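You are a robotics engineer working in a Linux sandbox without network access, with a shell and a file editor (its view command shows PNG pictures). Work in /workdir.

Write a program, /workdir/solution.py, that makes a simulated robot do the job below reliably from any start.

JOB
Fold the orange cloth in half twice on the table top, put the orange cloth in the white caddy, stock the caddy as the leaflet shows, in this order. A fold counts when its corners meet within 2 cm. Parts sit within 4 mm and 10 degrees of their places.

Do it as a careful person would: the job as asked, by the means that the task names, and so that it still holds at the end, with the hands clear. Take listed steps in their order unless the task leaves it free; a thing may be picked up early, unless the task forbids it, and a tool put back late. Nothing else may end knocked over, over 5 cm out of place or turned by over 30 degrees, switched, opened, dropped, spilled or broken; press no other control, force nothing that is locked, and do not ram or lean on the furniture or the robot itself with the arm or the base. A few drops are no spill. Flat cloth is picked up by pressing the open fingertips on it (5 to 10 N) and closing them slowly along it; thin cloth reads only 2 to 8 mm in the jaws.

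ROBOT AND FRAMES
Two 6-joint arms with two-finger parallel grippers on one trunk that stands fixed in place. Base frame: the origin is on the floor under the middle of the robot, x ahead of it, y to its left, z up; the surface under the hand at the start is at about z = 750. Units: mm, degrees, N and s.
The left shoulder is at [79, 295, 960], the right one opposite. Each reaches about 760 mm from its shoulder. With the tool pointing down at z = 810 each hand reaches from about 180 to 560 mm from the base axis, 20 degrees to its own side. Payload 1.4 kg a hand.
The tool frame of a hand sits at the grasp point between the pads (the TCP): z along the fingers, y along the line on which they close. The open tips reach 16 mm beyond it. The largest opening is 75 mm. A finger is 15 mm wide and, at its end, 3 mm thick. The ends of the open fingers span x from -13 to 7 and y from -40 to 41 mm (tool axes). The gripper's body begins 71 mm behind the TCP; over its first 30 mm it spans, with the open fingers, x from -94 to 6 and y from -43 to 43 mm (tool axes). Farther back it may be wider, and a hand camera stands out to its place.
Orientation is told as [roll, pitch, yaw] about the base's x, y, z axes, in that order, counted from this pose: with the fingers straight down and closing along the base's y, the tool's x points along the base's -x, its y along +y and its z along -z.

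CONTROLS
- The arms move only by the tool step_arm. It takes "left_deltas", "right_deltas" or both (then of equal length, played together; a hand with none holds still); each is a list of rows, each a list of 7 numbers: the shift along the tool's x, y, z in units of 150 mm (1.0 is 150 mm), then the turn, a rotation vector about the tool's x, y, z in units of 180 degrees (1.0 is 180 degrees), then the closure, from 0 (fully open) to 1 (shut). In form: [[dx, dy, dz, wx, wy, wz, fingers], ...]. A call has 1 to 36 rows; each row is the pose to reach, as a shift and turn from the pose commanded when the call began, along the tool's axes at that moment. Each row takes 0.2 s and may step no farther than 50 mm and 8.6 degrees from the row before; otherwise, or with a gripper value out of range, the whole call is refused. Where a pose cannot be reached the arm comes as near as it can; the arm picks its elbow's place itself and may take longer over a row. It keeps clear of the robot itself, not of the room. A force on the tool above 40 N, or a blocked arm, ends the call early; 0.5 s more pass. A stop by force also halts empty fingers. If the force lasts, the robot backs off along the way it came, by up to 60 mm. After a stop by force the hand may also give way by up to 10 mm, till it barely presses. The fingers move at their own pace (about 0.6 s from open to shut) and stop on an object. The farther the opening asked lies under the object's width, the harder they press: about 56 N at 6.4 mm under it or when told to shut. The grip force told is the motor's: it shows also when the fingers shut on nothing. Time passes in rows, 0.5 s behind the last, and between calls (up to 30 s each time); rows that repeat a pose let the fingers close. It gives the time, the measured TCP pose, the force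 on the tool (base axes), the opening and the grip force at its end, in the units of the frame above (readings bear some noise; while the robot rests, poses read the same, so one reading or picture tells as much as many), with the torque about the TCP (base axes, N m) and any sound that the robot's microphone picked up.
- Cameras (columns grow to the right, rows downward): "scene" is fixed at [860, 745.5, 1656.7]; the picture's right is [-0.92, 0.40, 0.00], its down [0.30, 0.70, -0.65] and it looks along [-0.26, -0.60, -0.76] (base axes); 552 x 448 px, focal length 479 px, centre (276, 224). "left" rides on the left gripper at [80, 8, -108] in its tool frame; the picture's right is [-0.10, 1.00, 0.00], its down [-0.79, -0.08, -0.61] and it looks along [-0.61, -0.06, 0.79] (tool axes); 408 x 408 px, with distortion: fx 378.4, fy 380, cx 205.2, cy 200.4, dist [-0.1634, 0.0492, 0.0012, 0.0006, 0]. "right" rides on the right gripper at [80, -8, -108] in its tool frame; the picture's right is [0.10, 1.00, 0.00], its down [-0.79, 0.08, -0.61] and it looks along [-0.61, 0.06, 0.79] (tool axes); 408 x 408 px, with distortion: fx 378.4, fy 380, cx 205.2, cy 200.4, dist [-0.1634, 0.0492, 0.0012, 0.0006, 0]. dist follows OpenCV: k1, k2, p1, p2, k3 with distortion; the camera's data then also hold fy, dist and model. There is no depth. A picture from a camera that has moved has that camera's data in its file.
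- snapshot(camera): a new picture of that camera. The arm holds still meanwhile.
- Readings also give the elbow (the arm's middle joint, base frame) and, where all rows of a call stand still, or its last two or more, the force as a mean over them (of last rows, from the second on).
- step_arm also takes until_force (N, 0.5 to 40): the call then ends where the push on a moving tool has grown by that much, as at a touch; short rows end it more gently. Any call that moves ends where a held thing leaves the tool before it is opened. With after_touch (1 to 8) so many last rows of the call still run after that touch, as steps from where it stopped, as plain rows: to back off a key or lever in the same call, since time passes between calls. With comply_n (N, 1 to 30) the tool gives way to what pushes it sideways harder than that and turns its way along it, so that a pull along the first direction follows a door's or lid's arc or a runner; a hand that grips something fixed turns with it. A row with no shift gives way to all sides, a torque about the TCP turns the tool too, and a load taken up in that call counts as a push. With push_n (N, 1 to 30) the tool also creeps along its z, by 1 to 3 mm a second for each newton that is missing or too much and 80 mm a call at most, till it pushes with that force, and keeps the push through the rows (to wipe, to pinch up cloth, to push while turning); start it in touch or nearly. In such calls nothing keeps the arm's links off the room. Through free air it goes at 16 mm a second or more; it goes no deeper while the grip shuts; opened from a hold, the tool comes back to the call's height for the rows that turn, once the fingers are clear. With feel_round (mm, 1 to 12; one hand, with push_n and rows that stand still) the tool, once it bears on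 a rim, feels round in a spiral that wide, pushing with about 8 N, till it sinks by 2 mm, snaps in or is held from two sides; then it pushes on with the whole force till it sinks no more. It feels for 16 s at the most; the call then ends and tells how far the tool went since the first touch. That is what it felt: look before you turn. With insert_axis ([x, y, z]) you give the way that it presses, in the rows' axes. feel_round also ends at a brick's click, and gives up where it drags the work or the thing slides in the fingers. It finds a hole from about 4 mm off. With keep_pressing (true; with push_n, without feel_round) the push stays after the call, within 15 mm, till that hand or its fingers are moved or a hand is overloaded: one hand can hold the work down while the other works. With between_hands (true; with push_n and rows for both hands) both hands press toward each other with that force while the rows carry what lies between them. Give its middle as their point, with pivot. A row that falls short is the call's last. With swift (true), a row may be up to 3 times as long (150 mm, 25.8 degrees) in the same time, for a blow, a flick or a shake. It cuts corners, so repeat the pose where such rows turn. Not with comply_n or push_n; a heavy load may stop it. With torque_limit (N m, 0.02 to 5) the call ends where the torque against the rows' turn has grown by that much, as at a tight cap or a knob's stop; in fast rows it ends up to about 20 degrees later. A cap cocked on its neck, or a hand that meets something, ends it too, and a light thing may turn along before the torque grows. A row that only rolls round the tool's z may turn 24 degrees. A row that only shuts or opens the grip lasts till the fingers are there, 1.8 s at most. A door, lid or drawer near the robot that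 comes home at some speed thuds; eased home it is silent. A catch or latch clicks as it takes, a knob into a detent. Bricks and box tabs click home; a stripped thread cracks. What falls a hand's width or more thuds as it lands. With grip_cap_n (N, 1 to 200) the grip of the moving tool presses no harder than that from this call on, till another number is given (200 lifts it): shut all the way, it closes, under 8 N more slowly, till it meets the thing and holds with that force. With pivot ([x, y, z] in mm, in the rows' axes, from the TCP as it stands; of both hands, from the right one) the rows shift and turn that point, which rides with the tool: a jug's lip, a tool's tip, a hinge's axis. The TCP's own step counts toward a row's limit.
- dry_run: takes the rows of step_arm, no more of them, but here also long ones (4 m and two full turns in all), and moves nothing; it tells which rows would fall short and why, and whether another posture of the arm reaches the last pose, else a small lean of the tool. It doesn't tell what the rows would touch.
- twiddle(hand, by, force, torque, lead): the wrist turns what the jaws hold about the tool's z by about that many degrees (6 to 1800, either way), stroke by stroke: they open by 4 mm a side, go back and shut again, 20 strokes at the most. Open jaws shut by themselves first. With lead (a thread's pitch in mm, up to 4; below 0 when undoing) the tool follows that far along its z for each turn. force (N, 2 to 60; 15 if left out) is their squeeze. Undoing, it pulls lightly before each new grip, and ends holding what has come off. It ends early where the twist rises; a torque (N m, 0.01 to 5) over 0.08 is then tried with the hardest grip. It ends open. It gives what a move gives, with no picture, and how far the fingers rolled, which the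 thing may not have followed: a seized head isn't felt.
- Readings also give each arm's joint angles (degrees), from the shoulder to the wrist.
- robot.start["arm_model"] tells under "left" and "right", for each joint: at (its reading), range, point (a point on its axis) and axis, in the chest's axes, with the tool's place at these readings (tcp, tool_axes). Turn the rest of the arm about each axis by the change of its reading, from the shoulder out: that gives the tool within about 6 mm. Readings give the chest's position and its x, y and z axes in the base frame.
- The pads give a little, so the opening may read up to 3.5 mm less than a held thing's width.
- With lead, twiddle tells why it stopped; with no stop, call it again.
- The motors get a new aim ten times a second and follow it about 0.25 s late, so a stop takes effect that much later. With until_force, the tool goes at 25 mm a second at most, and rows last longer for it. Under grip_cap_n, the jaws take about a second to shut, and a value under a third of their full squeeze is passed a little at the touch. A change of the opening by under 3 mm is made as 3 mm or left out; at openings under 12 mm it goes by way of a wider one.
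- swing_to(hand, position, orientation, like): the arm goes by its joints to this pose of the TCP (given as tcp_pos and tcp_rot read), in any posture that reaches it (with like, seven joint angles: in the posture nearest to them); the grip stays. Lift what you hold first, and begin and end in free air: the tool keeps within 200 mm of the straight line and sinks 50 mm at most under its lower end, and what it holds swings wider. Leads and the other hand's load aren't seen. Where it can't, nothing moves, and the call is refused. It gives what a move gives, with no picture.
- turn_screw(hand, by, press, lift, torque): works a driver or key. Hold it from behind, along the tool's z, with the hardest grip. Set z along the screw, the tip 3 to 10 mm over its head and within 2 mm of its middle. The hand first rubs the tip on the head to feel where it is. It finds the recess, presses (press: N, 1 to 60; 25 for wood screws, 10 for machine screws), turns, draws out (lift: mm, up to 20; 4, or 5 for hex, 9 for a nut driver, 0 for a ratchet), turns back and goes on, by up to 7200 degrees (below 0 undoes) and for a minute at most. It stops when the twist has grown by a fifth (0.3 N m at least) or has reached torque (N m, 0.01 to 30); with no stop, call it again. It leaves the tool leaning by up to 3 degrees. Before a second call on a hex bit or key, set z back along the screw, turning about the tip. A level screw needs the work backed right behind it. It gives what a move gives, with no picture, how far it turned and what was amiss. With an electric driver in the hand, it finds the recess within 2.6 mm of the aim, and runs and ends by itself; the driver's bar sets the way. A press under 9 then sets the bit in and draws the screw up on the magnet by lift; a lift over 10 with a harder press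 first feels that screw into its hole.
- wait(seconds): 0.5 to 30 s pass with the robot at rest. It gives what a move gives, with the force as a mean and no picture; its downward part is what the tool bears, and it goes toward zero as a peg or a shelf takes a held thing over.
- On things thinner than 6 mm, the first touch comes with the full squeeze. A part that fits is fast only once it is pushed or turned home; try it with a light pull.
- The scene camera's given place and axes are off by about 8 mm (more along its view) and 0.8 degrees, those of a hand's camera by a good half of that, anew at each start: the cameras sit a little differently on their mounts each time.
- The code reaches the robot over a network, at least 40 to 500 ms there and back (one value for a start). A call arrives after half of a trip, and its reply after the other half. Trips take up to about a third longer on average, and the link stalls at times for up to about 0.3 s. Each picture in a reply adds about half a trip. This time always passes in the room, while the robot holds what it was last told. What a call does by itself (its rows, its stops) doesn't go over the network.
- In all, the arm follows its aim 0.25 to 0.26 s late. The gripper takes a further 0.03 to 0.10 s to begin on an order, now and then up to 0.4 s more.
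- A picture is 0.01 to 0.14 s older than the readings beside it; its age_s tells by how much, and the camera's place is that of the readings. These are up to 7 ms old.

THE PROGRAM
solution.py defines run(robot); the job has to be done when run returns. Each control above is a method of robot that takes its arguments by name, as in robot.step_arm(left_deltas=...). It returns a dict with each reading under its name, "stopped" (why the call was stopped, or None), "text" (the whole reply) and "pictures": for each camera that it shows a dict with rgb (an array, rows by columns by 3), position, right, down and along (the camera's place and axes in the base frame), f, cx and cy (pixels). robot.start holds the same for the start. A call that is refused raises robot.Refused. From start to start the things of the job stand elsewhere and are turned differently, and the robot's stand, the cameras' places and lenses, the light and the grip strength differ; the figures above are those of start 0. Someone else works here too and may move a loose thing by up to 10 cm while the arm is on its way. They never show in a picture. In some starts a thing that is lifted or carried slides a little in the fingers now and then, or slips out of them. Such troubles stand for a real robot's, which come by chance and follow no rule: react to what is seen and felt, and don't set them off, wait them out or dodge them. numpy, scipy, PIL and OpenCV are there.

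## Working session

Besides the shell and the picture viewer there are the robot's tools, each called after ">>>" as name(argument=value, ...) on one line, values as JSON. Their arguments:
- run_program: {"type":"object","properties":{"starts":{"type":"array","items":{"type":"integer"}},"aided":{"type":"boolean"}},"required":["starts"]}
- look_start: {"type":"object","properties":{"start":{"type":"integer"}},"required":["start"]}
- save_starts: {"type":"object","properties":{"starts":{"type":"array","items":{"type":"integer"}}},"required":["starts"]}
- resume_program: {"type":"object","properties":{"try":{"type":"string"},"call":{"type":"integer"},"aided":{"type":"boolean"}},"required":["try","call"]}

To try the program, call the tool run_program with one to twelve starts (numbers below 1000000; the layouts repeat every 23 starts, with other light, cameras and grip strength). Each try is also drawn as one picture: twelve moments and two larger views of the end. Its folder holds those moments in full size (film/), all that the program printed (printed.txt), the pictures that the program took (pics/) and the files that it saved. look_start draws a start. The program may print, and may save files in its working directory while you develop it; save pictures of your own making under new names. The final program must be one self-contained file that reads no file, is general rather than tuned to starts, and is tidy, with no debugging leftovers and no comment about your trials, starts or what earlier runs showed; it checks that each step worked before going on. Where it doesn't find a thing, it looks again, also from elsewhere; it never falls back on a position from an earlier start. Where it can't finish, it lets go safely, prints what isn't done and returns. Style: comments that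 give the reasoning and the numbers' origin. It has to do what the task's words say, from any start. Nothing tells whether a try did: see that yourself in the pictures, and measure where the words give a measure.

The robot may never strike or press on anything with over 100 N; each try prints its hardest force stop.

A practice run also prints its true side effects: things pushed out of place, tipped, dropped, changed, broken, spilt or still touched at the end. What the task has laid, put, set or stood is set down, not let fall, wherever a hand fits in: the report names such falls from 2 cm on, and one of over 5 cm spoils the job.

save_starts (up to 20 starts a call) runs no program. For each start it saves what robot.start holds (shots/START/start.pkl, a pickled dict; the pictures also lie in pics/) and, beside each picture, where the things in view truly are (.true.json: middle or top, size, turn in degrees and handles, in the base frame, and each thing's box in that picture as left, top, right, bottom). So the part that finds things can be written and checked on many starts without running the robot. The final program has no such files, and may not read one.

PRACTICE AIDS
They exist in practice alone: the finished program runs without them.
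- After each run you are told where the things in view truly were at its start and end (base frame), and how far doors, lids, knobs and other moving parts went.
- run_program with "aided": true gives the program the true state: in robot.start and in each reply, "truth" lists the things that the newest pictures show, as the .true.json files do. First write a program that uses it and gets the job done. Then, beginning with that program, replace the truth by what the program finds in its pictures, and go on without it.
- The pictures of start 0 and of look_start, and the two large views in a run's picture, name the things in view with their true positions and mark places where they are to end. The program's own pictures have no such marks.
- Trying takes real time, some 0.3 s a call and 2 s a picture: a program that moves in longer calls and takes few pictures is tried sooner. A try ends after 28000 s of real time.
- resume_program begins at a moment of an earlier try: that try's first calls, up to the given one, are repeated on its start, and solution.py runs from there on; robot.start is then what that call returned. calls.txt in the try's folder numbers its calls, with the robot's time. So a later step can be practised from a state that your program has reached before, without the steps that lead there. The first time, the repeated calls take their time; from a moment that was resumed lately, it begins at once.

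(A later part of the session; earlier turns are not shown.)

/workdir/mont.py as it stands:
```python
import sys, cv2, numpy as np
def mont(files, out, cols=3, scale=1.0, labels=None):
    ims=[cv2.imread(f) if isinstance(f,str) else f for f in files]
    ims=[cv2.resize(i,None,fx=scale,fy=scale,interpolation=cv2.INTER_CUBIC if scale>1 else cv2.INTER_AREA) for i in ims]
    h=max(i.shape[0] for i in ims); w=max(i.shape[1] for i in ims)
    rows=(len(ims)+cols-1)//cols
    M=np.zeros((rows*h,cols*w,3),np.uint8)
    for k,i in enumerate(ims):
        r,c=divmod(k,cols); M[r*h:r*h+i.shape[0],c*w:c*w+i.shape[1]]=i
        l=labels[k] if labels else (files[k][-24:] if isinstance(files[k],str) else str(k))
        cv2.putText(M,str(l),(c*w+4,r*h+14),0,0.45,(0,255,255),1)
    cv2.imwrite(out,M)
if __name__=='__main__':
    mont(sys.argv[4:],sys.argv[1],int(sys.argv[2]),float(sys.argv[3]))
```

View /workdir/tmp/a.png

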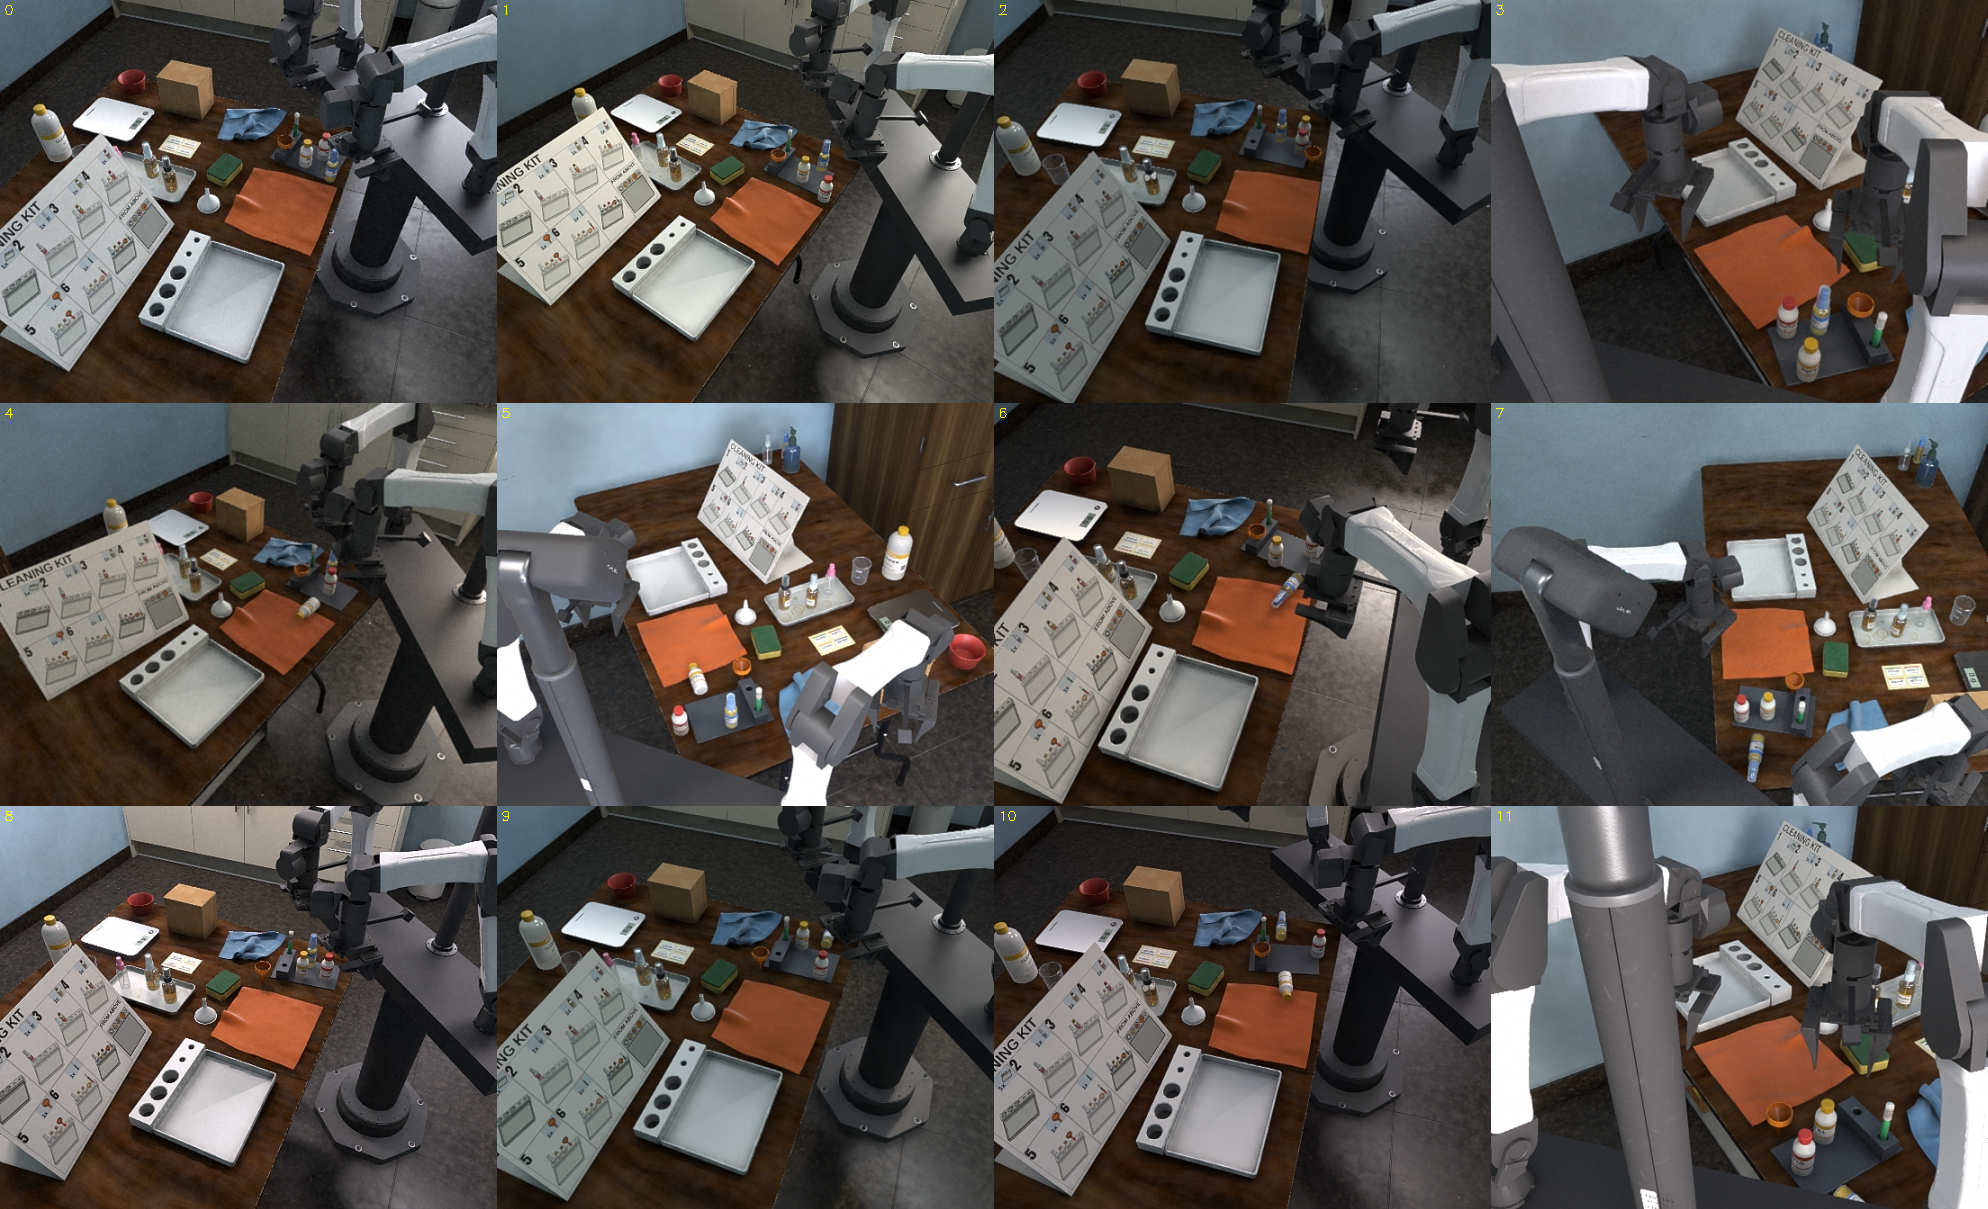

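View /workdir/tmp/b.png

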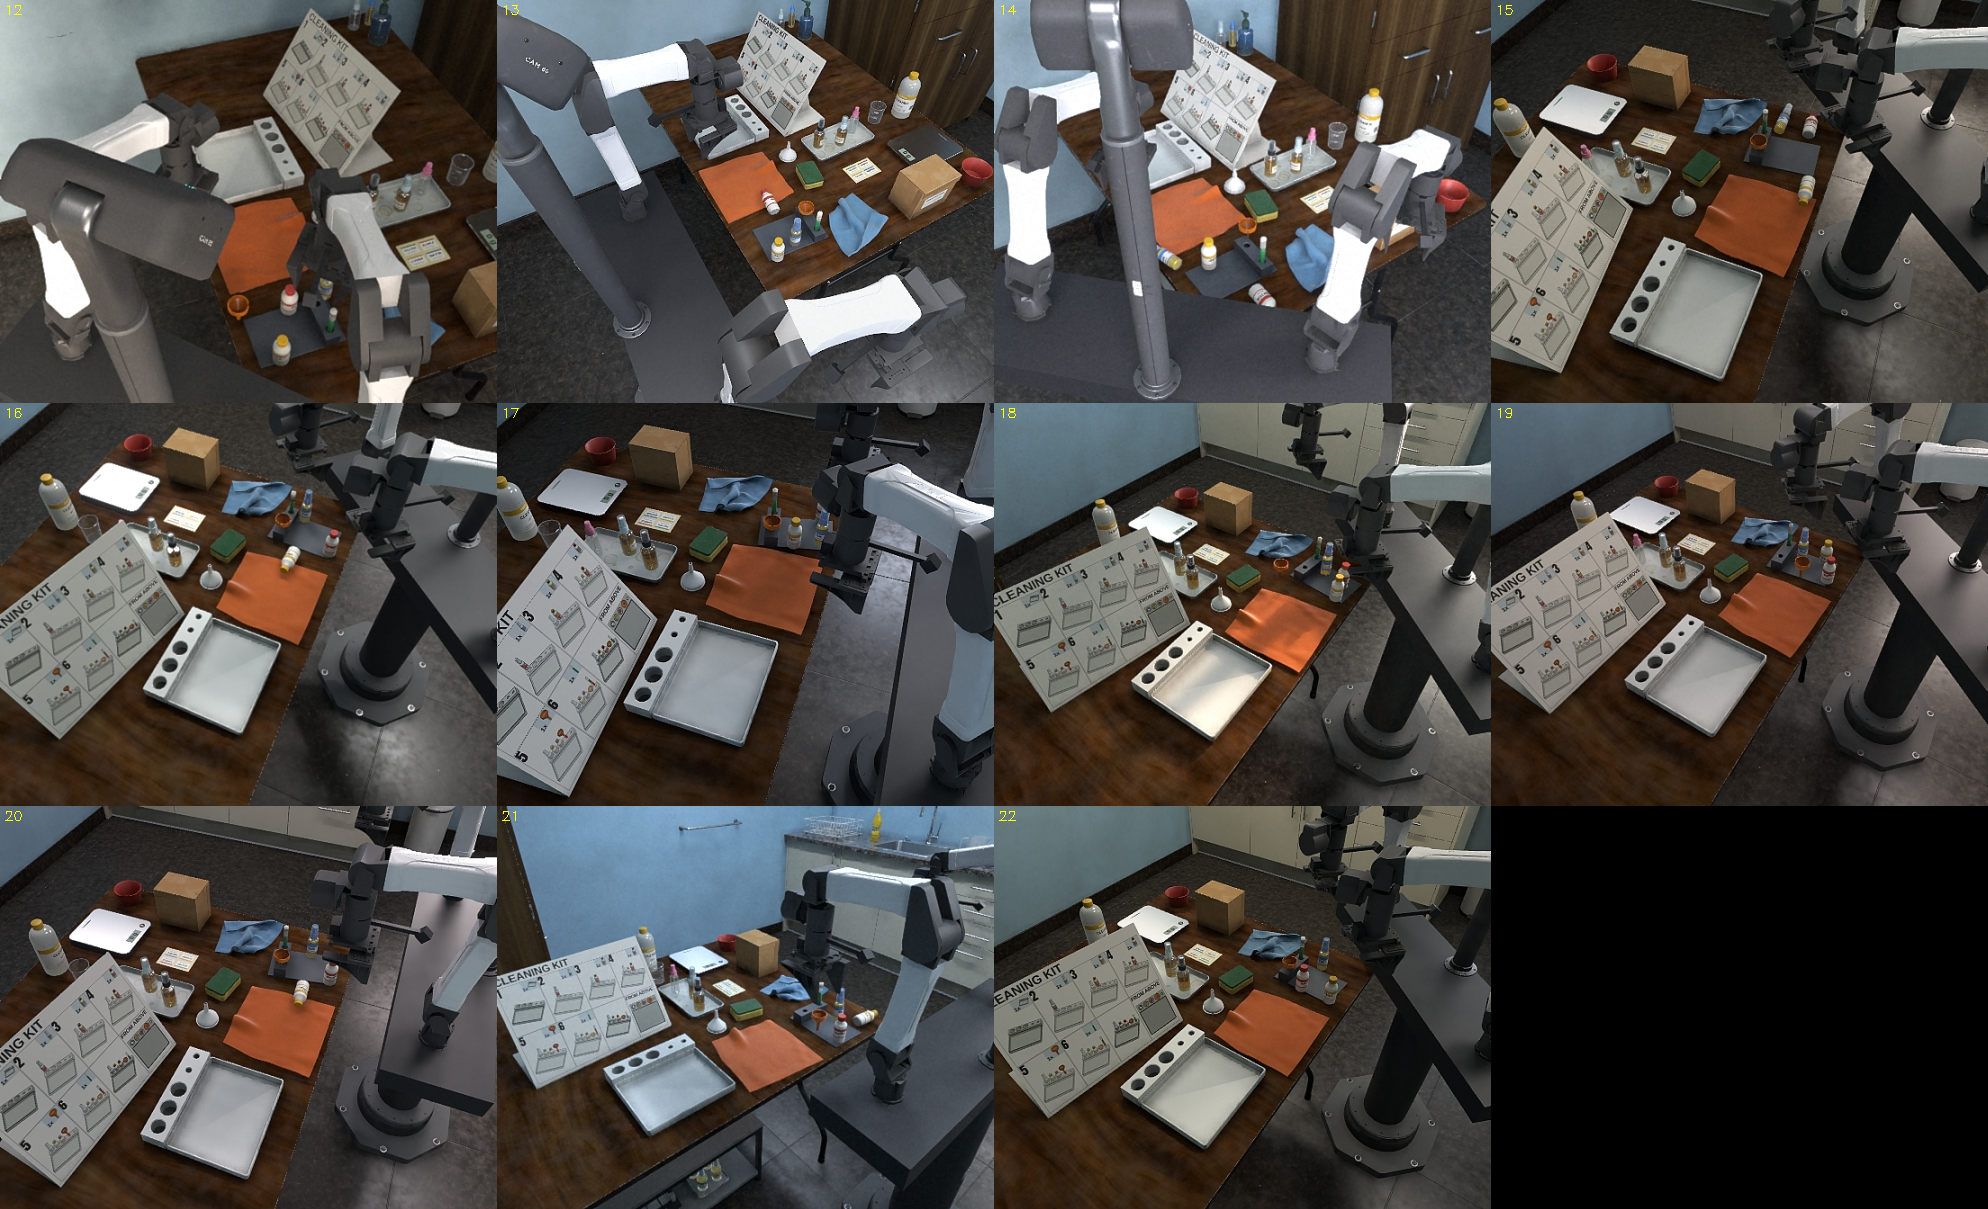

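View /workdir/tmp/c.png

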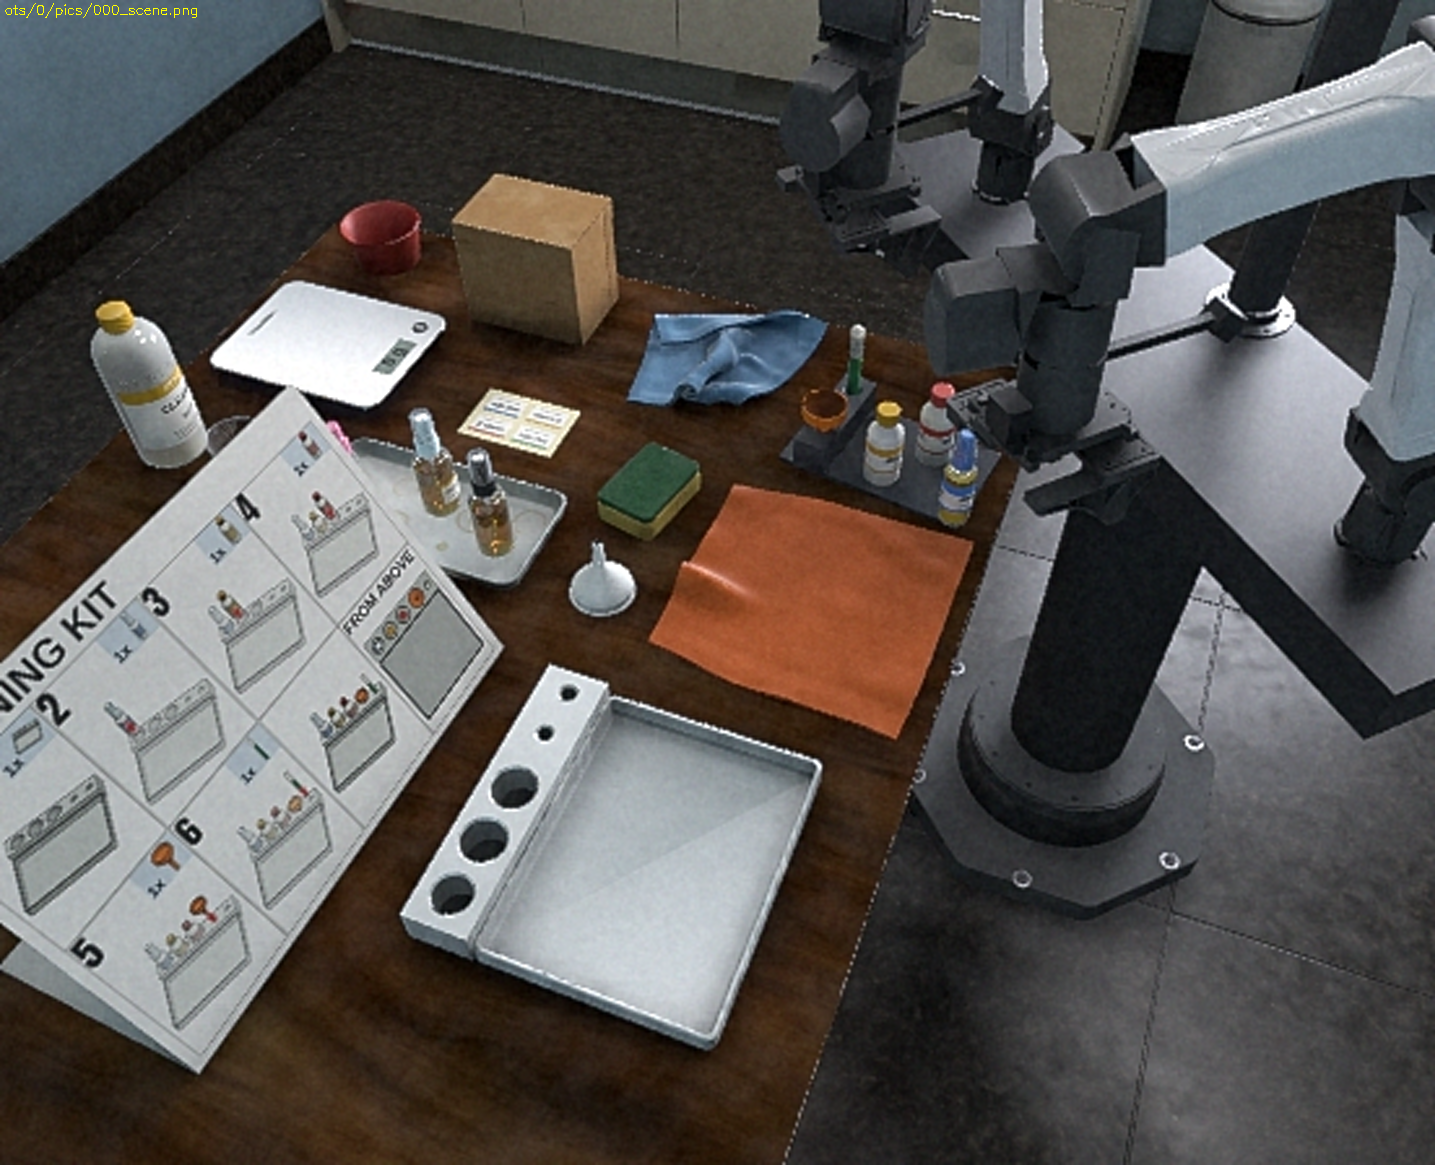

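```bash
cd /workdir; cat > tab.py <<'E'
import json,pickle,numpy as np,sys
def truth(s):
    T={}
    for c in ['scene','left','right']:
        for t in json.load(open(f'shots/{s}/pics/000_{c}.true.json'))['things']:
            T.setdefault(t['name'],t)
    return T
if __name__=='__main__':
  for s in (range(23) if len(sys.argv)<2 else map(int,sys.argv[1:])):
    T=truth(s); d=pickle.load(open(f'shots/{s}/start.pkl','rb'))
    c=T['white caddy']; yaw=np.radians(c['yaw']); o=np.array(c['top'][:2])
    R=np.array([[np.cos(yaw),np.sin(yaw)],[-np.sin(yaw),np.cos(yaw)]])
    print(s,'caddy',c['top'],c['yaw'],'L',d['left_tcp_pos'],'R',d['right_tcp_pos'],'chest',d['chest position'],'cam',d['pictures']['scene']['position'])
    for n in ['orange cloth','kit board','sealed blue spray','small refill bottle','small water bottle','orange funnel','neck brush']:
        if n not in T: print('   ',n,'--'); continue
        t=T[n]; p=np.array(t['centre']); q=R@(p[:2]-o)
        print('    %-20s'%n,p,'loc',q.round(),'yaw',t.get('yaw'),'tilt',t.get('tilt'),t.get('foot_top_z'), [k for k in t if k not in('name','centre','yaw','tilt','foot_top_z','box','size','corners','own_corners','top_z','lies_open')] or '')
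E
python3 tab.py
```

```text
0 caddy [723.0, 281.0, 754.0] -135.0 L [330.1, 218.8, 972.8] R [312.5, -116.1, 972.9] chest [0.1, 0.1, 959.8] cam [ 860.   745.5 1656.7]
    orange cloth         [488.  83. 754.] loc [306. -26.] yaw None tilt None None 
    kit board            [329. -55. 769.] loc [516. -41.] yaw -144.0 tilt 0 [750.0, 788.0] 
    sealed blue spray    [315.  48. 814.] loc [ 453. -124.] yaw -55.0 tilt 0 [756.0, 871.0] 
    small refill bottle  [352. -32. 800.] loc [484. -41.] yaw -54.0 tilt 0 [756.0, 845.0] 
    small water bottle   [290. -35. 800.] loc [530. -83.] yaw -44.0 tilt 0 [756.0, 845.0] 
    orange funnel        [390. -91. 787.] loc [499.  28.] yaw -54.0 tilt 0 [756.0, 818.0] 
    neck brush           [ 336. -130.  812.] loc [564.  17.] yaw -54.0 tilt 0 [756.0, 869.0] 
1 caddy [723.0, 210.0, 754.0] -135.0 L [264.1, 76.3, 972.6] R [295.6, -153.1, 1022.2] chest [0.1, -0.1, 960.0] cam [ 721.6  759.8 1598.6]
    orange cloth         [502.  29. 754.] loc [284. -28.] yaw None tilt None None 
    kit board            [ 351. -138.  769.] loc [509. -17.] yaw -135.0 tilt 0 [750.0, 788.0] 
    sealed blue spray    [ 275. -134.  814.] loc [560. -74.] yaw 153.0 tilt 0 [756.0, 871.0] 
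    small refill bottle  [352. -98. 800.] loc [480. -45.] yaw -96.0 tilt 0 [756.0, 845.0] 
    small water bottle   [310. -10. 794.] loc [ 448. -136.] yaw 64.0 tilt 0 [750.0, 839.0] 
    orange funnel        [ 417. -164.  787.] loc [481.  48.] yaw -45.0 tilt 0 [756.0, 818.0] 
    neck brush           [ 370. -211.  812.] loc [547.  48.] yaw -45.0 tilt 0 [756.0, 869.0] 
2 caddy [723.0, 281.0, 754.0] -135.0 L [297.5, 150.3, 972.5] R [311.8, -114.4, 972.9] chest [0.0, -0.1, 960.1] cam [ 947.   700.9 1676.9]
    orange cloth         [500. 116. 754.] loc [274. -41.] yaw None tilt None None 
    kit board            [354. -64. 769.] loc [505. -17.] yaw -140.0 tilt 0 [750.0, 788.0] 
    sealed blue spray    [324. -83. 814.] loc [540. -25.] yaw -50.0 tilt 0 [756.0, 871.0] 
    small refill bottle  [266. -46. 800.] loc [554. -92.] yaw -121.0 tilt 0 [756.0, 845.0] 
    small water bottle   [306.  -7. 800.] loc [499. -91.] yaw -50.0 tilt 0 [756.0, 845.0] 
    orange funnel        [310.  51. 781.] loc [ 455. -129.] yaw 35.0 tilt 0 [750.0, 812.0] 
    neck brush           [ 368. -138.  812.] loc [547.  45.] yaw -50.0 tilt 0 [756.0, 869.0] 
3 caddy [723.0, 139.0, 754.0] -135.0 L [321.5, 98.3, 972.8] R [320.2, -231.3, 972.0] chest [-0.0, -0.1, 960.0] cam [-186.4 -186.3 1496.8]
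    orange cloth         [499. -54. 754.] loc [295. -22.] yaw None tilt None None 
    kit board            [ 330. -199.  769.] loc [517. -39.] yaw -150.0 tilt 0 [750.0, 788.0] 
    sealed blue spray    [ 354. -176.  814.] loc [484. -38.] yaw -60.0 tilt 0 [756.0, 871.0] 
    small refill bottle  [ 260. -170.  800.] loc [ 546. -109.] yaw -151.0 tilt 0 [756.0, 845.0] 
    small water bottle   [ 335. -119.  800.] loc [457. -92.] yaw 18.0 tilt 0 [756.0, 845.0] 
    orange funnel        [ 386. -241.  787.] loc [507.  30.] yaw -60.0 tilt 0 [756.0, 818.0] 
    neck brush           [ 329. -274.  812.] loc [571.  13.] yaw -60.0 tilt 0 [756.0, 869.0] 
4 caddy [688.0, 175.0, 754.0] -135.0 L [268.3, 53.6, 973.9] R [292.9, -158.9, 972.3] chest [-0.1, -0.1, 960.0] cam [ 624.6  786.1 1584.5]
    orange cloth         [479. -25. 754.] loc [289.  -6.] yaw None tilt None None 
    kit board            [ 308. -184.  769.] loc [523. -15.] yaw -134.0 tilt 0 [750.0, 788.0] 
    sealed blue spray    [ 271. -231.  814.] loc [582.  -8.] yaw -171.0 tilt 0 [756.0, 871.0] 
    small refill bottle  [380. -70. 771.] loc [391. -45.] yaw 67.0 tilt 88 [751.0, 791.0] 
    small water bottle   [ 293. -160.  800.] loc [516. -42.] yaw -35.0 tilt 0 [756.0, 845.0] 
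    orange funnel        [ 374. -209.  787.] loc [494.  49.] yaw -44.0 tilt 0 [756.0, 818.0] 
    neck brush           [ 328. -256.  812.] loc [559.  50.] yaw -44.0 tilt 0 [756.0, 869.0] 
5 caddy [759.0, 316.0, 754.0] -135.0 L [317.2, 233.8, 1021.6] R [287.2, -430.7, 1002.7] chest [0.0, 0.0, 960.1] cam [-377.  -373.  1936.9]
    orange cloth         [558. 140. 754.] loc [267. -18.] yaw None tilt None None 
    kit board            [370. -49. 769.] loc [533. -17.] yaw -139.0 tilt 0 [750.0, 788.0] 
    sealed blue spray    [339. -68. 814.] loc [569. -25.] yaw -49.0 tilt 0 [756.0, 871.0] 
    small refill bottle  [432.  66. 768.] loc [408. -54.] yaw -51.0 tilt 90 [743.0, 792.0] 
    small water bottle   [283.  43. 794.] loc [ 530. -144.] yaw 125.0 tilt 0 [750.0, 839.0] 
    orange funnel        [480. -43. 781.] loc [451.  57.] yaw 58.0 tilt 0 [750.0, 812.0] 
    neck brush           [ 383. -123.  812.] loc [576.  45.] yaw -49.0 tilt 0 [756.0, 869.0] 
6 caddy [513.0, 210.0, 754.0] -90.0 L [271.5, 26.7, 973.7] R [214.5, -515.1, 970.2] chest [0.2, -0.0, 959.9] cam [ 289.5  578.9 1670.2]
    orange cloth         [478. -71. 754.] loc [281. -35.] yaw None tilt None None 
    kit board            [ 474. -325.  769.] loc [535. -39.] yaw -102.0 tilt 0 [750.0, 788.0] 
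    sealed blue spray    [ 421. -174.  770.] loc [384. -92.] yaw -22.0 tilt 89 [750.0, 790.0] 
    small refill bottle  [ 478. -268.  800.] loc [478. -35.] yaw 135.0 tilt 0 [756.0, 845.0] 
    small water bottle   [ 395. -330.  800.] loc [ 540. -118.] yaw -136.0 tilt 0 [756.0, 845.0] 
    orange funnel        [ 543. -312.  787.] loc [522.  30.] yaw -12.0 tilt 0 [756.0, 818.0] 
    neck brush           [ 529. -376.  812.] loc [586.  16.] yaw -12.0 tilt 0 [756.0, 869.0] 
7 caddy [759.0, 316.0, 754.0] -135.0 L [295.9, 154.8, 972.6] R [281.6, -432.3, 994.9] chest [-0.0, -0.0, 960.0] cam [-229.3 -442.9 1992.3]
    orange cloth         [549. 127. 754.] loc [282. -15.] yaw None tilt None None 
    kit board            [388. -32. 769.] loc [508. -16.] yaw -149.0 tilt 0 [750.0, 788.0] 
    sealed blue spray    [251. -78. 766.] loc [638. -81.] yaw 121.0 tilt 90 [744.0, 787.0] 
    small refill bottle  [365. -24. 800.] loc [519. -38.] yaw 66.0 tilt 0 [756.0, 845.0] 
    small water bottle   [318.  21. 800.] loc [ 520. -103.] yaw 43.0 tilt 0 [756.0, 845.0] 
    orange funnel        [461. -35. 787.] loc [459.  37.] yaw 46.0 tilt 1 [756.0, 818.0] 
    neck brush           [ 389. -107.  812.] loc [561.  37.] yaw -59.0 tilt 0 [756.0, 869.0] 
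8 caddy [723.0, 210.0, 754.0] -135.0 L [316.8, 100.8, 973.5] R [296.4, -151.2, 972.4] chest [-0.1, 0.0, 959.9] cam [ 859.7  741.2 1588.2]
    orange cloth         [515.  10. 754.] loc [288.  -6.] yaw None tilt None None 
    kit board            [ 313. -150.  769.] loc [544. -35.] yaw -129.0 tilt 0 [750.0, 788.0] 
    sealed blue spray    [ 287. -175.  814.] loc [581. -36.] yaw -39.0 tilt 0 [756.0, 871.0] 
    small refill bottle  [ 338. -135.  800.] loc [516. -28.] yaw -66.0 tilt 0 [756.0, 845.0] 
    small water bottle   [ 273. -100.  800.] loc [537. -99.] yaw 128.0 tilt 0 [756.0, 845.0] 
    orange funnel        [ 458. -160.  781.] loc [449.  74.] yaw -48.0 tilt 0 [750.0, 812.0] 
    neck brush           [ 340. -220.  812.] loc [575.  33.] yaw -39.0 tilt 0 [756.0, 869.0] 
9 caddy [723.0, 210.0, 754.0] -135.0 L [319.7, 90.4, 973.2] R [286.1, -170.8, 1022.9] chest [-0.0, 0.1, 960.0] cam [ 864.   686.2 1673. ]
    orange cloth         [517.  28. 754.] loc [274. -17.] yaw None tilt None None 
    kit board            [ 334. -136.  769.] loc [520. -30.] yaw -135.0 tilt 0 [750.0, 788.0] 
    sealed blue spray    [ 203. -200.  765.] loc [658. -78.] yaw -42.0 tilt 90 [746.0, 784.0] 
    small refill bottle  [ 307. -188.  800.] loc [576. -13.] yaw -32.0 tilt 0 [756.0, 845.0] 
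    small water bottle   [320. -59. 800.] loc [475. -95.] yaw -45.0 tilt 0 [756.0, 845.0] 
    orange funnel        [ 456. -165.  781.] loc [454.  76.] yaw 49.0 tilt 0 [750.0, 812.0] 
    neck brush           [ 353. -209.  812.] loc [558.  35.] yaw -45.0 tilt 0 [756.0, 869.0] 
10 caddy [723.0, 281.0, 754.0] -135.0 L [292.8, 159.5, 1001.4] R [273.5, -446.0, 1017.6] chest [0.0, -0.1, 960.2] cam [ 917.9  703.8 1655.1]
    orange cloth         [516. 102. 754.] loc [273. -20.] yaw None tilt None None 
    kit board            [343. -66. 769.] loc [514. -23.] yaw -125.0 tilt 0 [750.0, 788.0] 
    sealed blue spray    [ 275. -187.  765.] loc [648.  14.] yaw -35.0 tilt 90 [743.0, 787.0] 
    small refill bottle  [409.  40. 771.] loc [392. -52.] yaw -29.0 tilt 86 [747.0, 794.0] 
    small water bottle   [253. -29. 800.] loc [ 552. -113.] yaw 119.0 tilt 0 [756.0, 845.0] 
    orange funnel        [412. -81. 787.] loc [476.  36.] yaw -35.0 tilt 0 [756.0, 818.0] 
    neck brush           [ 375. -135.  812.] loc [540.  48.] yaw -35.0 tilt 0 [756.0, 869.0] 
11 caddy [723.0, 210.0, 754.0] -135.0 L [306.3, 137.8, 972.9] R [310.3, -124.3, 973.0] chest [-0.0, 0.0, 960.1] cam [-300.4 -133.2 1537.2]
    orange cloth         [515.  10. 754.] loc [288.  -6.] yaw None tilt None None 
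    kit board            [ 325. -143.  769.] loc [531. -32.] yaw -134.0 tilt 0 [750.0, 788.0] 
    sealed blue spray    [ 201. -201.  765.] loc [660. -78.] yaw -36.0 tilt 90 [743.0, 787.0] 
    small refill bottle  [ 344. -117.  800.] loc [499. -37.] yaw -44.0 tilt 0 [756.0, 845.0] 
    small water bottle   [272. -90. 800.] loc [ 531. -107.] yaw -44.0 tilt 0 [756.0, 845.0] 
    orange funnel        [334. -37. 781.] loc [ 450. -100.] yaw -57.0 tilt 0 [750.0, 812.0] 
    neck brush           [ 345. -216.  812.] loc [569.  34.] yaw -44.0 tilt 0 [756.0, 869.0] 
12 caddy [723.0, 281.0, 754.0] -135.0 L [329.1, 216.7, 996.1] R [315.2, -105.4, 973.1] chest [0.0, -0.2, 959.9] cam [-226.9 -228.2 1886.9]
    orange cloth         [522. 104. 754.] loc [267. -17.] yaw None tilt None None 
    kit board            [331. -65. 769.] loc [522. -33.] yaw -135.0 tilt 0 [750.0, 788.0] 
    sealed blue spray    [443. -92. 814.] loc [462.  66.] yaw -132.0 tilt 0 [756.0, 872.0] 
    small refill bottle  [256. -65. 800.] loc [575. -86.] yaw -27.0 tilt 0 [756.0, 845.0] 
    small water bottle   [372. -32. 800.] loc [470. -27.] yaw -82.0 tilt 0 [756.0, 845.0] 
    orange funnel        [305.  60. 781.] loc [ 452. -139.] yaw -44.0 tilt 0 [750.0, 812.0] 
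    neck brush           [ 350. -137.  812.] loc [559.  32.] yaw -45.0 tilt 0 [756.0, 869.0] Traceback (most recent call last):
  File "/workdir/tab.py", line 11, in <module>
    c=T['white caddy']; yaw=np.radians(c['yaw']); o=np.array(c['top'][:2])
      ~^^^^^^^^^^^^^^^
KeyError: 'white caddy'
```

```bash
cd /workdir; cat shots/13/pics/000_scene.true.json | cut -c1-1500; echo; python3 tab.py 14 15 16 17 18 19 20 21 22
```

```text
{"time_s": 0.0, "things": [{"name": "orange cloth", "centre": [431.0, 324.0, 754.0], "corners": [[313.0, 452.0, 754.0], [304.0, 204.0, 753.0], [550.0, 210.0, 753.0], [554.0, 426.0, 753.0]], "top_z": 776.0, "own_corners": [[313.0, 452.0, 754.0], [304.0, 204.0, 753.0], [550.0, 210.0, 753.0], [554.0, 426.0, 753.0]], "lies_open": 0.97, "box": [224, 169, 330, 249]}, {"name": "sealed blue spray", "centre": [443.0, 43.0, 814.0], "size": [31.0, 31.0, 116.0], "yaw": -4.0, "tilt": 0, "foot_top_z": [756.0, 871.0], "box": [325, 242, 339, 274]}, {"name": "small refill bottle", "centre": [372.0, 26.0, 800.0], "size": [36.0, 36.0, 89.0], "yaw": 86.0, "tilt": 0, "foot_top_z": [756.0, 845.0], "box": [305, 264, 320, 291]}, {"name": "small water bottle", "centre": [452.0, 207.0, 771.0], "size": [36.0, 36.0, 89.0], "yaw": 172.0, "tilt": 86, "foot_top_z": [743.0, 798.0], "box": [293, 209, 314, 239]}, {"name": "orange funnel", "centre": [518.0, 102.0, 787.0], "size": [46.0, 46.0, 62.0], "yaw": -4.0, "tilt": 0, "foot_top_z": [756.0, 818.0], "box": [335, 223, 352, 239]}, {"name": "neck brush", "centre": [512.0, 36.0, 812.0], "size": [13.0, 13.0, 113.0], "yaw": -4.0, "tilt": 0, "foot_top_z": [756.0, 869.0], "box": [352, 235, 362, 257]}, {"name": "kit board", "centre": [451.0, 79.0, 769.0], "size": [120.0, 200.0, 38.0], "yaw": -94.0, "tilt": 0, "foot_top_z": [750.0,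 788.0], "box": [284, 229, 369, 290]}, {"name": "small funnel", "centre": [625.0, 365.0, 784.0], "size": [60.0, 60.0, 68.0], "yaw": 0.0, "

14 caddy [723.0, 281.0, 754.0] -135.0 L [342.5, 199.7, 972.4] R [275.3, -441.6, 970.5] chest [0.0, -0.0, 959.8] cam [-582.7 -247.  1796.1]
    orange cloth         [521. 100. 754.] loc [271. -15.] yaw None tilt None None 
    kit board            [334. -65. 769.] loc [520. -30.] yaw -135.0 tilt 0 [750.0, 788.0] 
    sealed blue spray    [346. 117. 766.] loc [ 383. -151.] yaw -29.0 tilt 90 [747.0, 784.0] 
    small refill bottle  [340.  -6. 800.] loc [474. -68.] yaw 72.0 tilt 0 [756.0, 845.0] 
    small water bottle   [ 247. -164.  768.] loc [651. -22.] yaw -43.0 tilt 90 [747.0, 788.0] 
    orange funnel        [452. -83. 781.] loc [449.  66.] yaw 141.0 tilt 0 [750.0, 812.0] 
    neck brush           [ 353. -138.  812.] loc [558.  35.] yaw -45.0 tilt 0 [756.0, 869.0] 
15 caddy [723.0, 210.0, 754.0] -135.0 L [262.1, 68.9, 973.3] R [300.0, -143.2, 1026.4] chest [0.1, 0.1, 960.1] cam [ 805.9  587.9 1688.3]
    orange cloth         [513.  37. 754.] loc [271. -26.] yaw None tilt None None 
    kit board            [ 345. -138.  769.] loc [513. -21.] yaw -130.0 tilt 0 [750.0, 788.0] 
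    sealed blue spray    [ 279. -257.  766.] loc [644.  16.] yaw -44.0 tilt 90 [744.0, 787.0] 
    small refill bottle  [359.  20. 771.] loc [ 392. -123.] yaw -39.0 tilt 86 [747.0, 795.0] 
    small water bottle   [ 221. -197.  768.] loc [643. -67.] yaw 139.0 tilt 90 [747.0, 788.0] 
    orange funnel        [ 413. -158.  787.] loc [479.  41.] yaw -40.0 tilt 0 [756.0, 818.0] 
    neck brush           [ 371. -209.  812.] loc [545.  47.] yaw -40.0 tilt 0 [756.0, 869.0] 
16 caddy [688.0, 104.0, 754.0] -135.0 L [269.4, 50.1, 1009.5] R [297.2, -259.3, 992.2] chest [-0.0, 0.1, 960.1] cam [ 805.1  520.3 1726.4]
    orange cloth         [487. -78. 754.] loc [271. -13.] yaw None tilt None None 
    kit board            [ 306. -244.  769.] loc [516. -24.] yaw -138.0 tilt 0 [750.0, 788.0] 
    sealed blue spray    [ 280. -300.  814.] loc [574.  -3.] yaw 26.0 tilt 0 [756.0, 871.0] 
    small refill bottle  [ 399. -157.  771.] loc [389. -20.] yaw -50.0 tilt 86 [742.0, 799.0] 
    small water bottle   [ 271. -150.  800.] loc [ 474. -115.] yaw 146.0 tilt 0 [756.0, 845.0] 
    orange funnel        [ 370. -274.  787.] loc [492.  42.] yaw -48.0 tilt 0 [756.0, 818.0] 
    neck brush           [ 322. -318.  812.] loc [557.  40.] yaw -48.0 tilt 0 [756.0, 869.0] 
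17 caddy [513.0, 210.0, 754.0] -90.0 L [264.0, 61.1, 974.9] R [312.7, -240.1, 971.9] chest [-0.1, -0.2, 959.8] cam [ 292.   668.8 1646.5]
    orange cloth         [498. -82. 754.] loc [292. -15.] yaw None tilt None None 
    kit board            [ 474. -287.  769.] loc [497. -39.] yaw -78.0 tilt 0 [750.0, 788.0] 
    sealed blue spray    [ 402. -267.  814.] loc [ 477. -111.] yaw -135.0 tilt 0 [756.0, 871.0] 
    small refill bottle  [ 467. -237.  800.] loc [447. -46.] yaw 64.0 tilt 0 [756.0, 845.0] 
    small water bottle   [ 417. -352.  800.] loc [562. -96.] yaw -4.0 tilt 0 [756.0, 845.0] 
    orange funnel        [ 531. -246.  787.] loc [456.  18.] yaw 12.0 tilt 0 [756.0, 818.0] 
    neck brush           [ 545. -311.  812.] loc [521.  32.] yaw 12.0 tilt 0 [756.0, 869.0] 
18 caddy [688.0, 175.0, 754.0] -135.0 L [263.9, 73.7, 972.5] R [239.6, -488.7, 970.4] chest [-0.1, 0.1, 960.0] cam [ 706.1  784.4 1609. ]
    orange cloth         [474.   5. 754.] loc [272. -31.] yaw None tilt None None 
    kit board            [ 283. -165.  769.] loc [527. -46.] yaw -143.0 tilt 0 [750.0, 788.0] 
    sealed blue spray    [ 272. -198.  814.] loc [558. -30.] yaw -25.0 tilt 0 [756.0, 871.0] 
    small refill bottle  [282. -72. 800.] loc [ 462. -112.] yaw 171.0 tilt 0 [756.0, 845.0] 
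    small water bottle   [ 244. -123.  800.] loc [ 525. -103.] yaw 50.0 tilt 0 [756.0, 845.0] 
    orange funnel        [ 424. -204.  781.] loc [455.  81.] yaw -110.0 tilt 0 [750.0, 812.0] 
    neck brush           [ 292. -240.  812.] loc [573.  13.] yaw -53.0 tilt 0 [756.0, 869.0] 
19 caddy [723.0, 139.0, 754.0] -135.0 L [266.5, 66.4, 997.9] R [338.4, -202.7, 972.8] chest [0.1, -0.2, 960.0] cam [ 773.4  714.7 1601.3]
    orange cloth         [499. -45. 754.] loc [288. -28.] yaw None tilt None None 
    kit board            [ 353. -214.  769.] loc [511. -12.] yaw -132.0 tilt 0 [750.0, 788.0] 
    sealed blue spray    [ 342. -245.  814.] loc [541.   2.] yaw 96.0 tilt 0 [756.0, 871.0] 
    small refill bottle  [ 280. -201.  800.] loc [554. -73.] yaw -169.0 tilt 0 [756.0, 845.0] 
    small water bottle   [ 304. -123.  800.] loc [ 482. -111.] yaw 76.0 tilt 0 [756.0, 845.0] 
    orange funnel        [ 376. -161.  787.] loc [457. -33.] yaw -3.0 tilt 0 [756.0, 818.0] 
    neck brush           [ 375. -286.  812.] loc [547.  54.] yaw -42.0 tilt 0 [756.0, 869.0] 
20 caddy [463.0, 610.0, 754.0] -90.0 L [249.8, 302.7, 1027.3] R [316.5, -347.7, 970.7] chest [0.1, -0.0, 960.0] cam [ 247.7 1039.8 1703.9]
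    orange cloth         [432. 321. 754.] loc [289. -31.] yaw None tilt None None 
    kit board            [435.  75. 769.] loc [535. -28.] yaw -81.0 tilt 0 [750.0, 788.0] 
    sealed blue spray    [426.  20. 814.] loc [590. -37.] yaw -103.0 tilt 0 [756.0, 871.0] 
    small refill bottle  [407. 204. 771.] loc [406. -56.] yaw -168.0 tilt 86 [743.0, 799.0] 
    small water bottle   [345. 113. 800.] loc [ 497. -118.] yaw 118.0 tilt 0 [756.0, 845.0] 
    orange funnel        [495. 113. 787.] loc [497.  32.] yaw 9.0 tilt 0 [756.0, 818.0] 
    neck brush           [505.  48. 812.] loc [562.  42.] yaw 9.0 tilt 0 [756.0, 869.0] 
21 caddy [463.0, 610.0, 754.0] -90.0 L [252.7, 305.3, 1027.8] R [316.6, -346.1, 970.9] chest [0.1, 0.2, 960.0] cam [-247.6  957.5 1484.6]
    orange cloth         [438. 331. 754.] loc [279. -25.] yaw None tilt None None 
    kit board            [415.  90. 769.] loc [520. -48.] yaw -91.0 tilt 0 [750.0, 788.0] 
    sealed blue spray    [409.  36. 814.] loc [574. -54.] yaw -172.0 tilt 0 [756.0, 871.0] 
    small refill bottle  [349. -34. 768.] loc [ 644. -114.] yaw -6.0 tilt 90 [747.0, 788.0] 
    small water bottle   [334. 119. 800.] loc [ 491. -129.] yaw 136.0 tilt 0 [756.0, 845.0] 
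    orange funnel        [409. 130. 787.] loc [480. -54.] yaw -18.0 tilt 0 [756.0, 818.0] 
    neck brush           [480.  51. 812.] loc [559.  17.] yaw -1.0 tilt 0 [756.0, 869.0] 
22 caddy [723.0, 210.0, 754.0] -135.0 L [260.2, 82.0, 995.4] R [282.1, -178.1, 1025.4] chest [0.1, 0.1, 960.1] cam [ 743.1  792.2 1598.9]
    orange cloth         [518.  38. 754.] loc [267. -23.] yaw None tilt None None 
    kit board            [ 347. -138.  769.] loc [512. -20.] yaw -139.0 tilt 0 [750.0, 788.0] 
    sealed blue spray    [ 290. -194.  808.] loc [592. -21.] yaw -159.0 tilt 0 [750.0, 865.0] 
    small refill bottle  [322. -34. 800.] loc [ 456. -111.] yaw -140.0 tilt 0 [756.0, 845.0] 
    small water bottle   [ 388. -101.  800.] loc [457. -17.] yaw 116.0 tilt 0 [756.0, 845.0] 
    orange funnel        [ 410. -169.  787.] loc [489.  47.] yaw -49.0 tilt 0 [756.0, 818.0] 
    neck brush           [ 360. -212.  812.] loc [555.  42.] yaw -49.0 tilt 0 [756.0, 869.0] 
```

```bash
cd /workdir; python3 - <<'E'
import pickle,numpy as np
d=pickle.load(open('shots/0/start.pkl','rb'))['pictures']['scene']
def bp(u,v,z):
    r=d['along']+d['right']*(u-d['cx'])/d['f']+d['down']*(v-d['cy'])/d['f']
    return d['position']+r*(z-d['position'][2])/r[2]
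yaw=np.radians(-135);R=np.array([[np.cos(yaw),np.sin(yaw)],[-np.sin(yaw),np.cos(yaw)]])
for z in (770,790):
  for u,v in [(452,896),(483,840),(513,787),(545,733),(568,693),(402,913),(549,665),(608,683),(470,935),(822,765),(712,1045)]:
    p=bp(u/2.6,v/2.6,z); print(z,p.round(),(R@(p[:2]-[723,281])).round(), np.linalg.norm(p-[79,295,960]).round())
for u,v in [(738,486),(972,541),(897,736),(650,641),(200,1072),(503,648)]:
    p=bp(u/2.6,v/2.6,753);print(p.round(),(R@(p[:2]-[723,281])).round())
from mont import *
ims=[]
for s in [0,1,4,16,18,19,21,22]:
    im=cv2.imread(f'shots/{s}/pics/000_scene.png'); ims.append(im[110:400,0:220])
mont(ims,'tmp/a.png',4,2.2,[0,1,4,16,18,19,21,22])
E
```

```text
770 [871. 257. 770.] [-88. 121.] 815.0
770 [835. 220. 770.] [-36. 122.] 783.0
770 [798. 183. 770.] [ 16. 123.] 752.0
770 [757. 143. 770.] [ 73. 122.] 721.0
770 [726. 111. 770.] [118. 122.] 699.0
770 [910. 256. 770.] [-114.  150.] 853.0
770 [731.  76. 770.] [139. 151.] 714.0
770 [690. 115. 770.] [141.  94.] 665.0
770 [867. 294. 770.] [-111.   93.] 811.0
770 [556. 266. 770.] [ 129. -107.] 514.0
770 [733. 443. 770.] [-121. -108.] 697.0
790 [871. 268. 790.] [-96. 113.] 810.0
790 [836. 232. 790.] [-45. 114.] 778.0
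790 [800. 196. 790.] [  6. 115.] 747.0
790 [760. 157. 790.] [ 62. 114.] 715.0
790 [729. 126. 790.] [106. 114.] 693.0
790 [909. 267. 790.] [-121.  141.] 847.0
790 [734.  91. 790.] [127. 143.] 707.0
790 [694. 129. 790.] [128.  87.] 659.0
790 [867. 304. 790.] [-118.   85.] 806.0
790 [563. 276. 790.] [ 117. -110.] 513.0
790 [735. 450. 790.] [-128. -111.] 696.0
[478. -78. 753.] [427.  81.]
[298.  84. 753.] [ 440. -161.]
[477. 256. 753.] [ 191. -156.]
[635.  74. 753.] [209.  84.]
[1074.  309.  753.] [-267.  228.]
[761.  27. 753.] [152. 206.]
```

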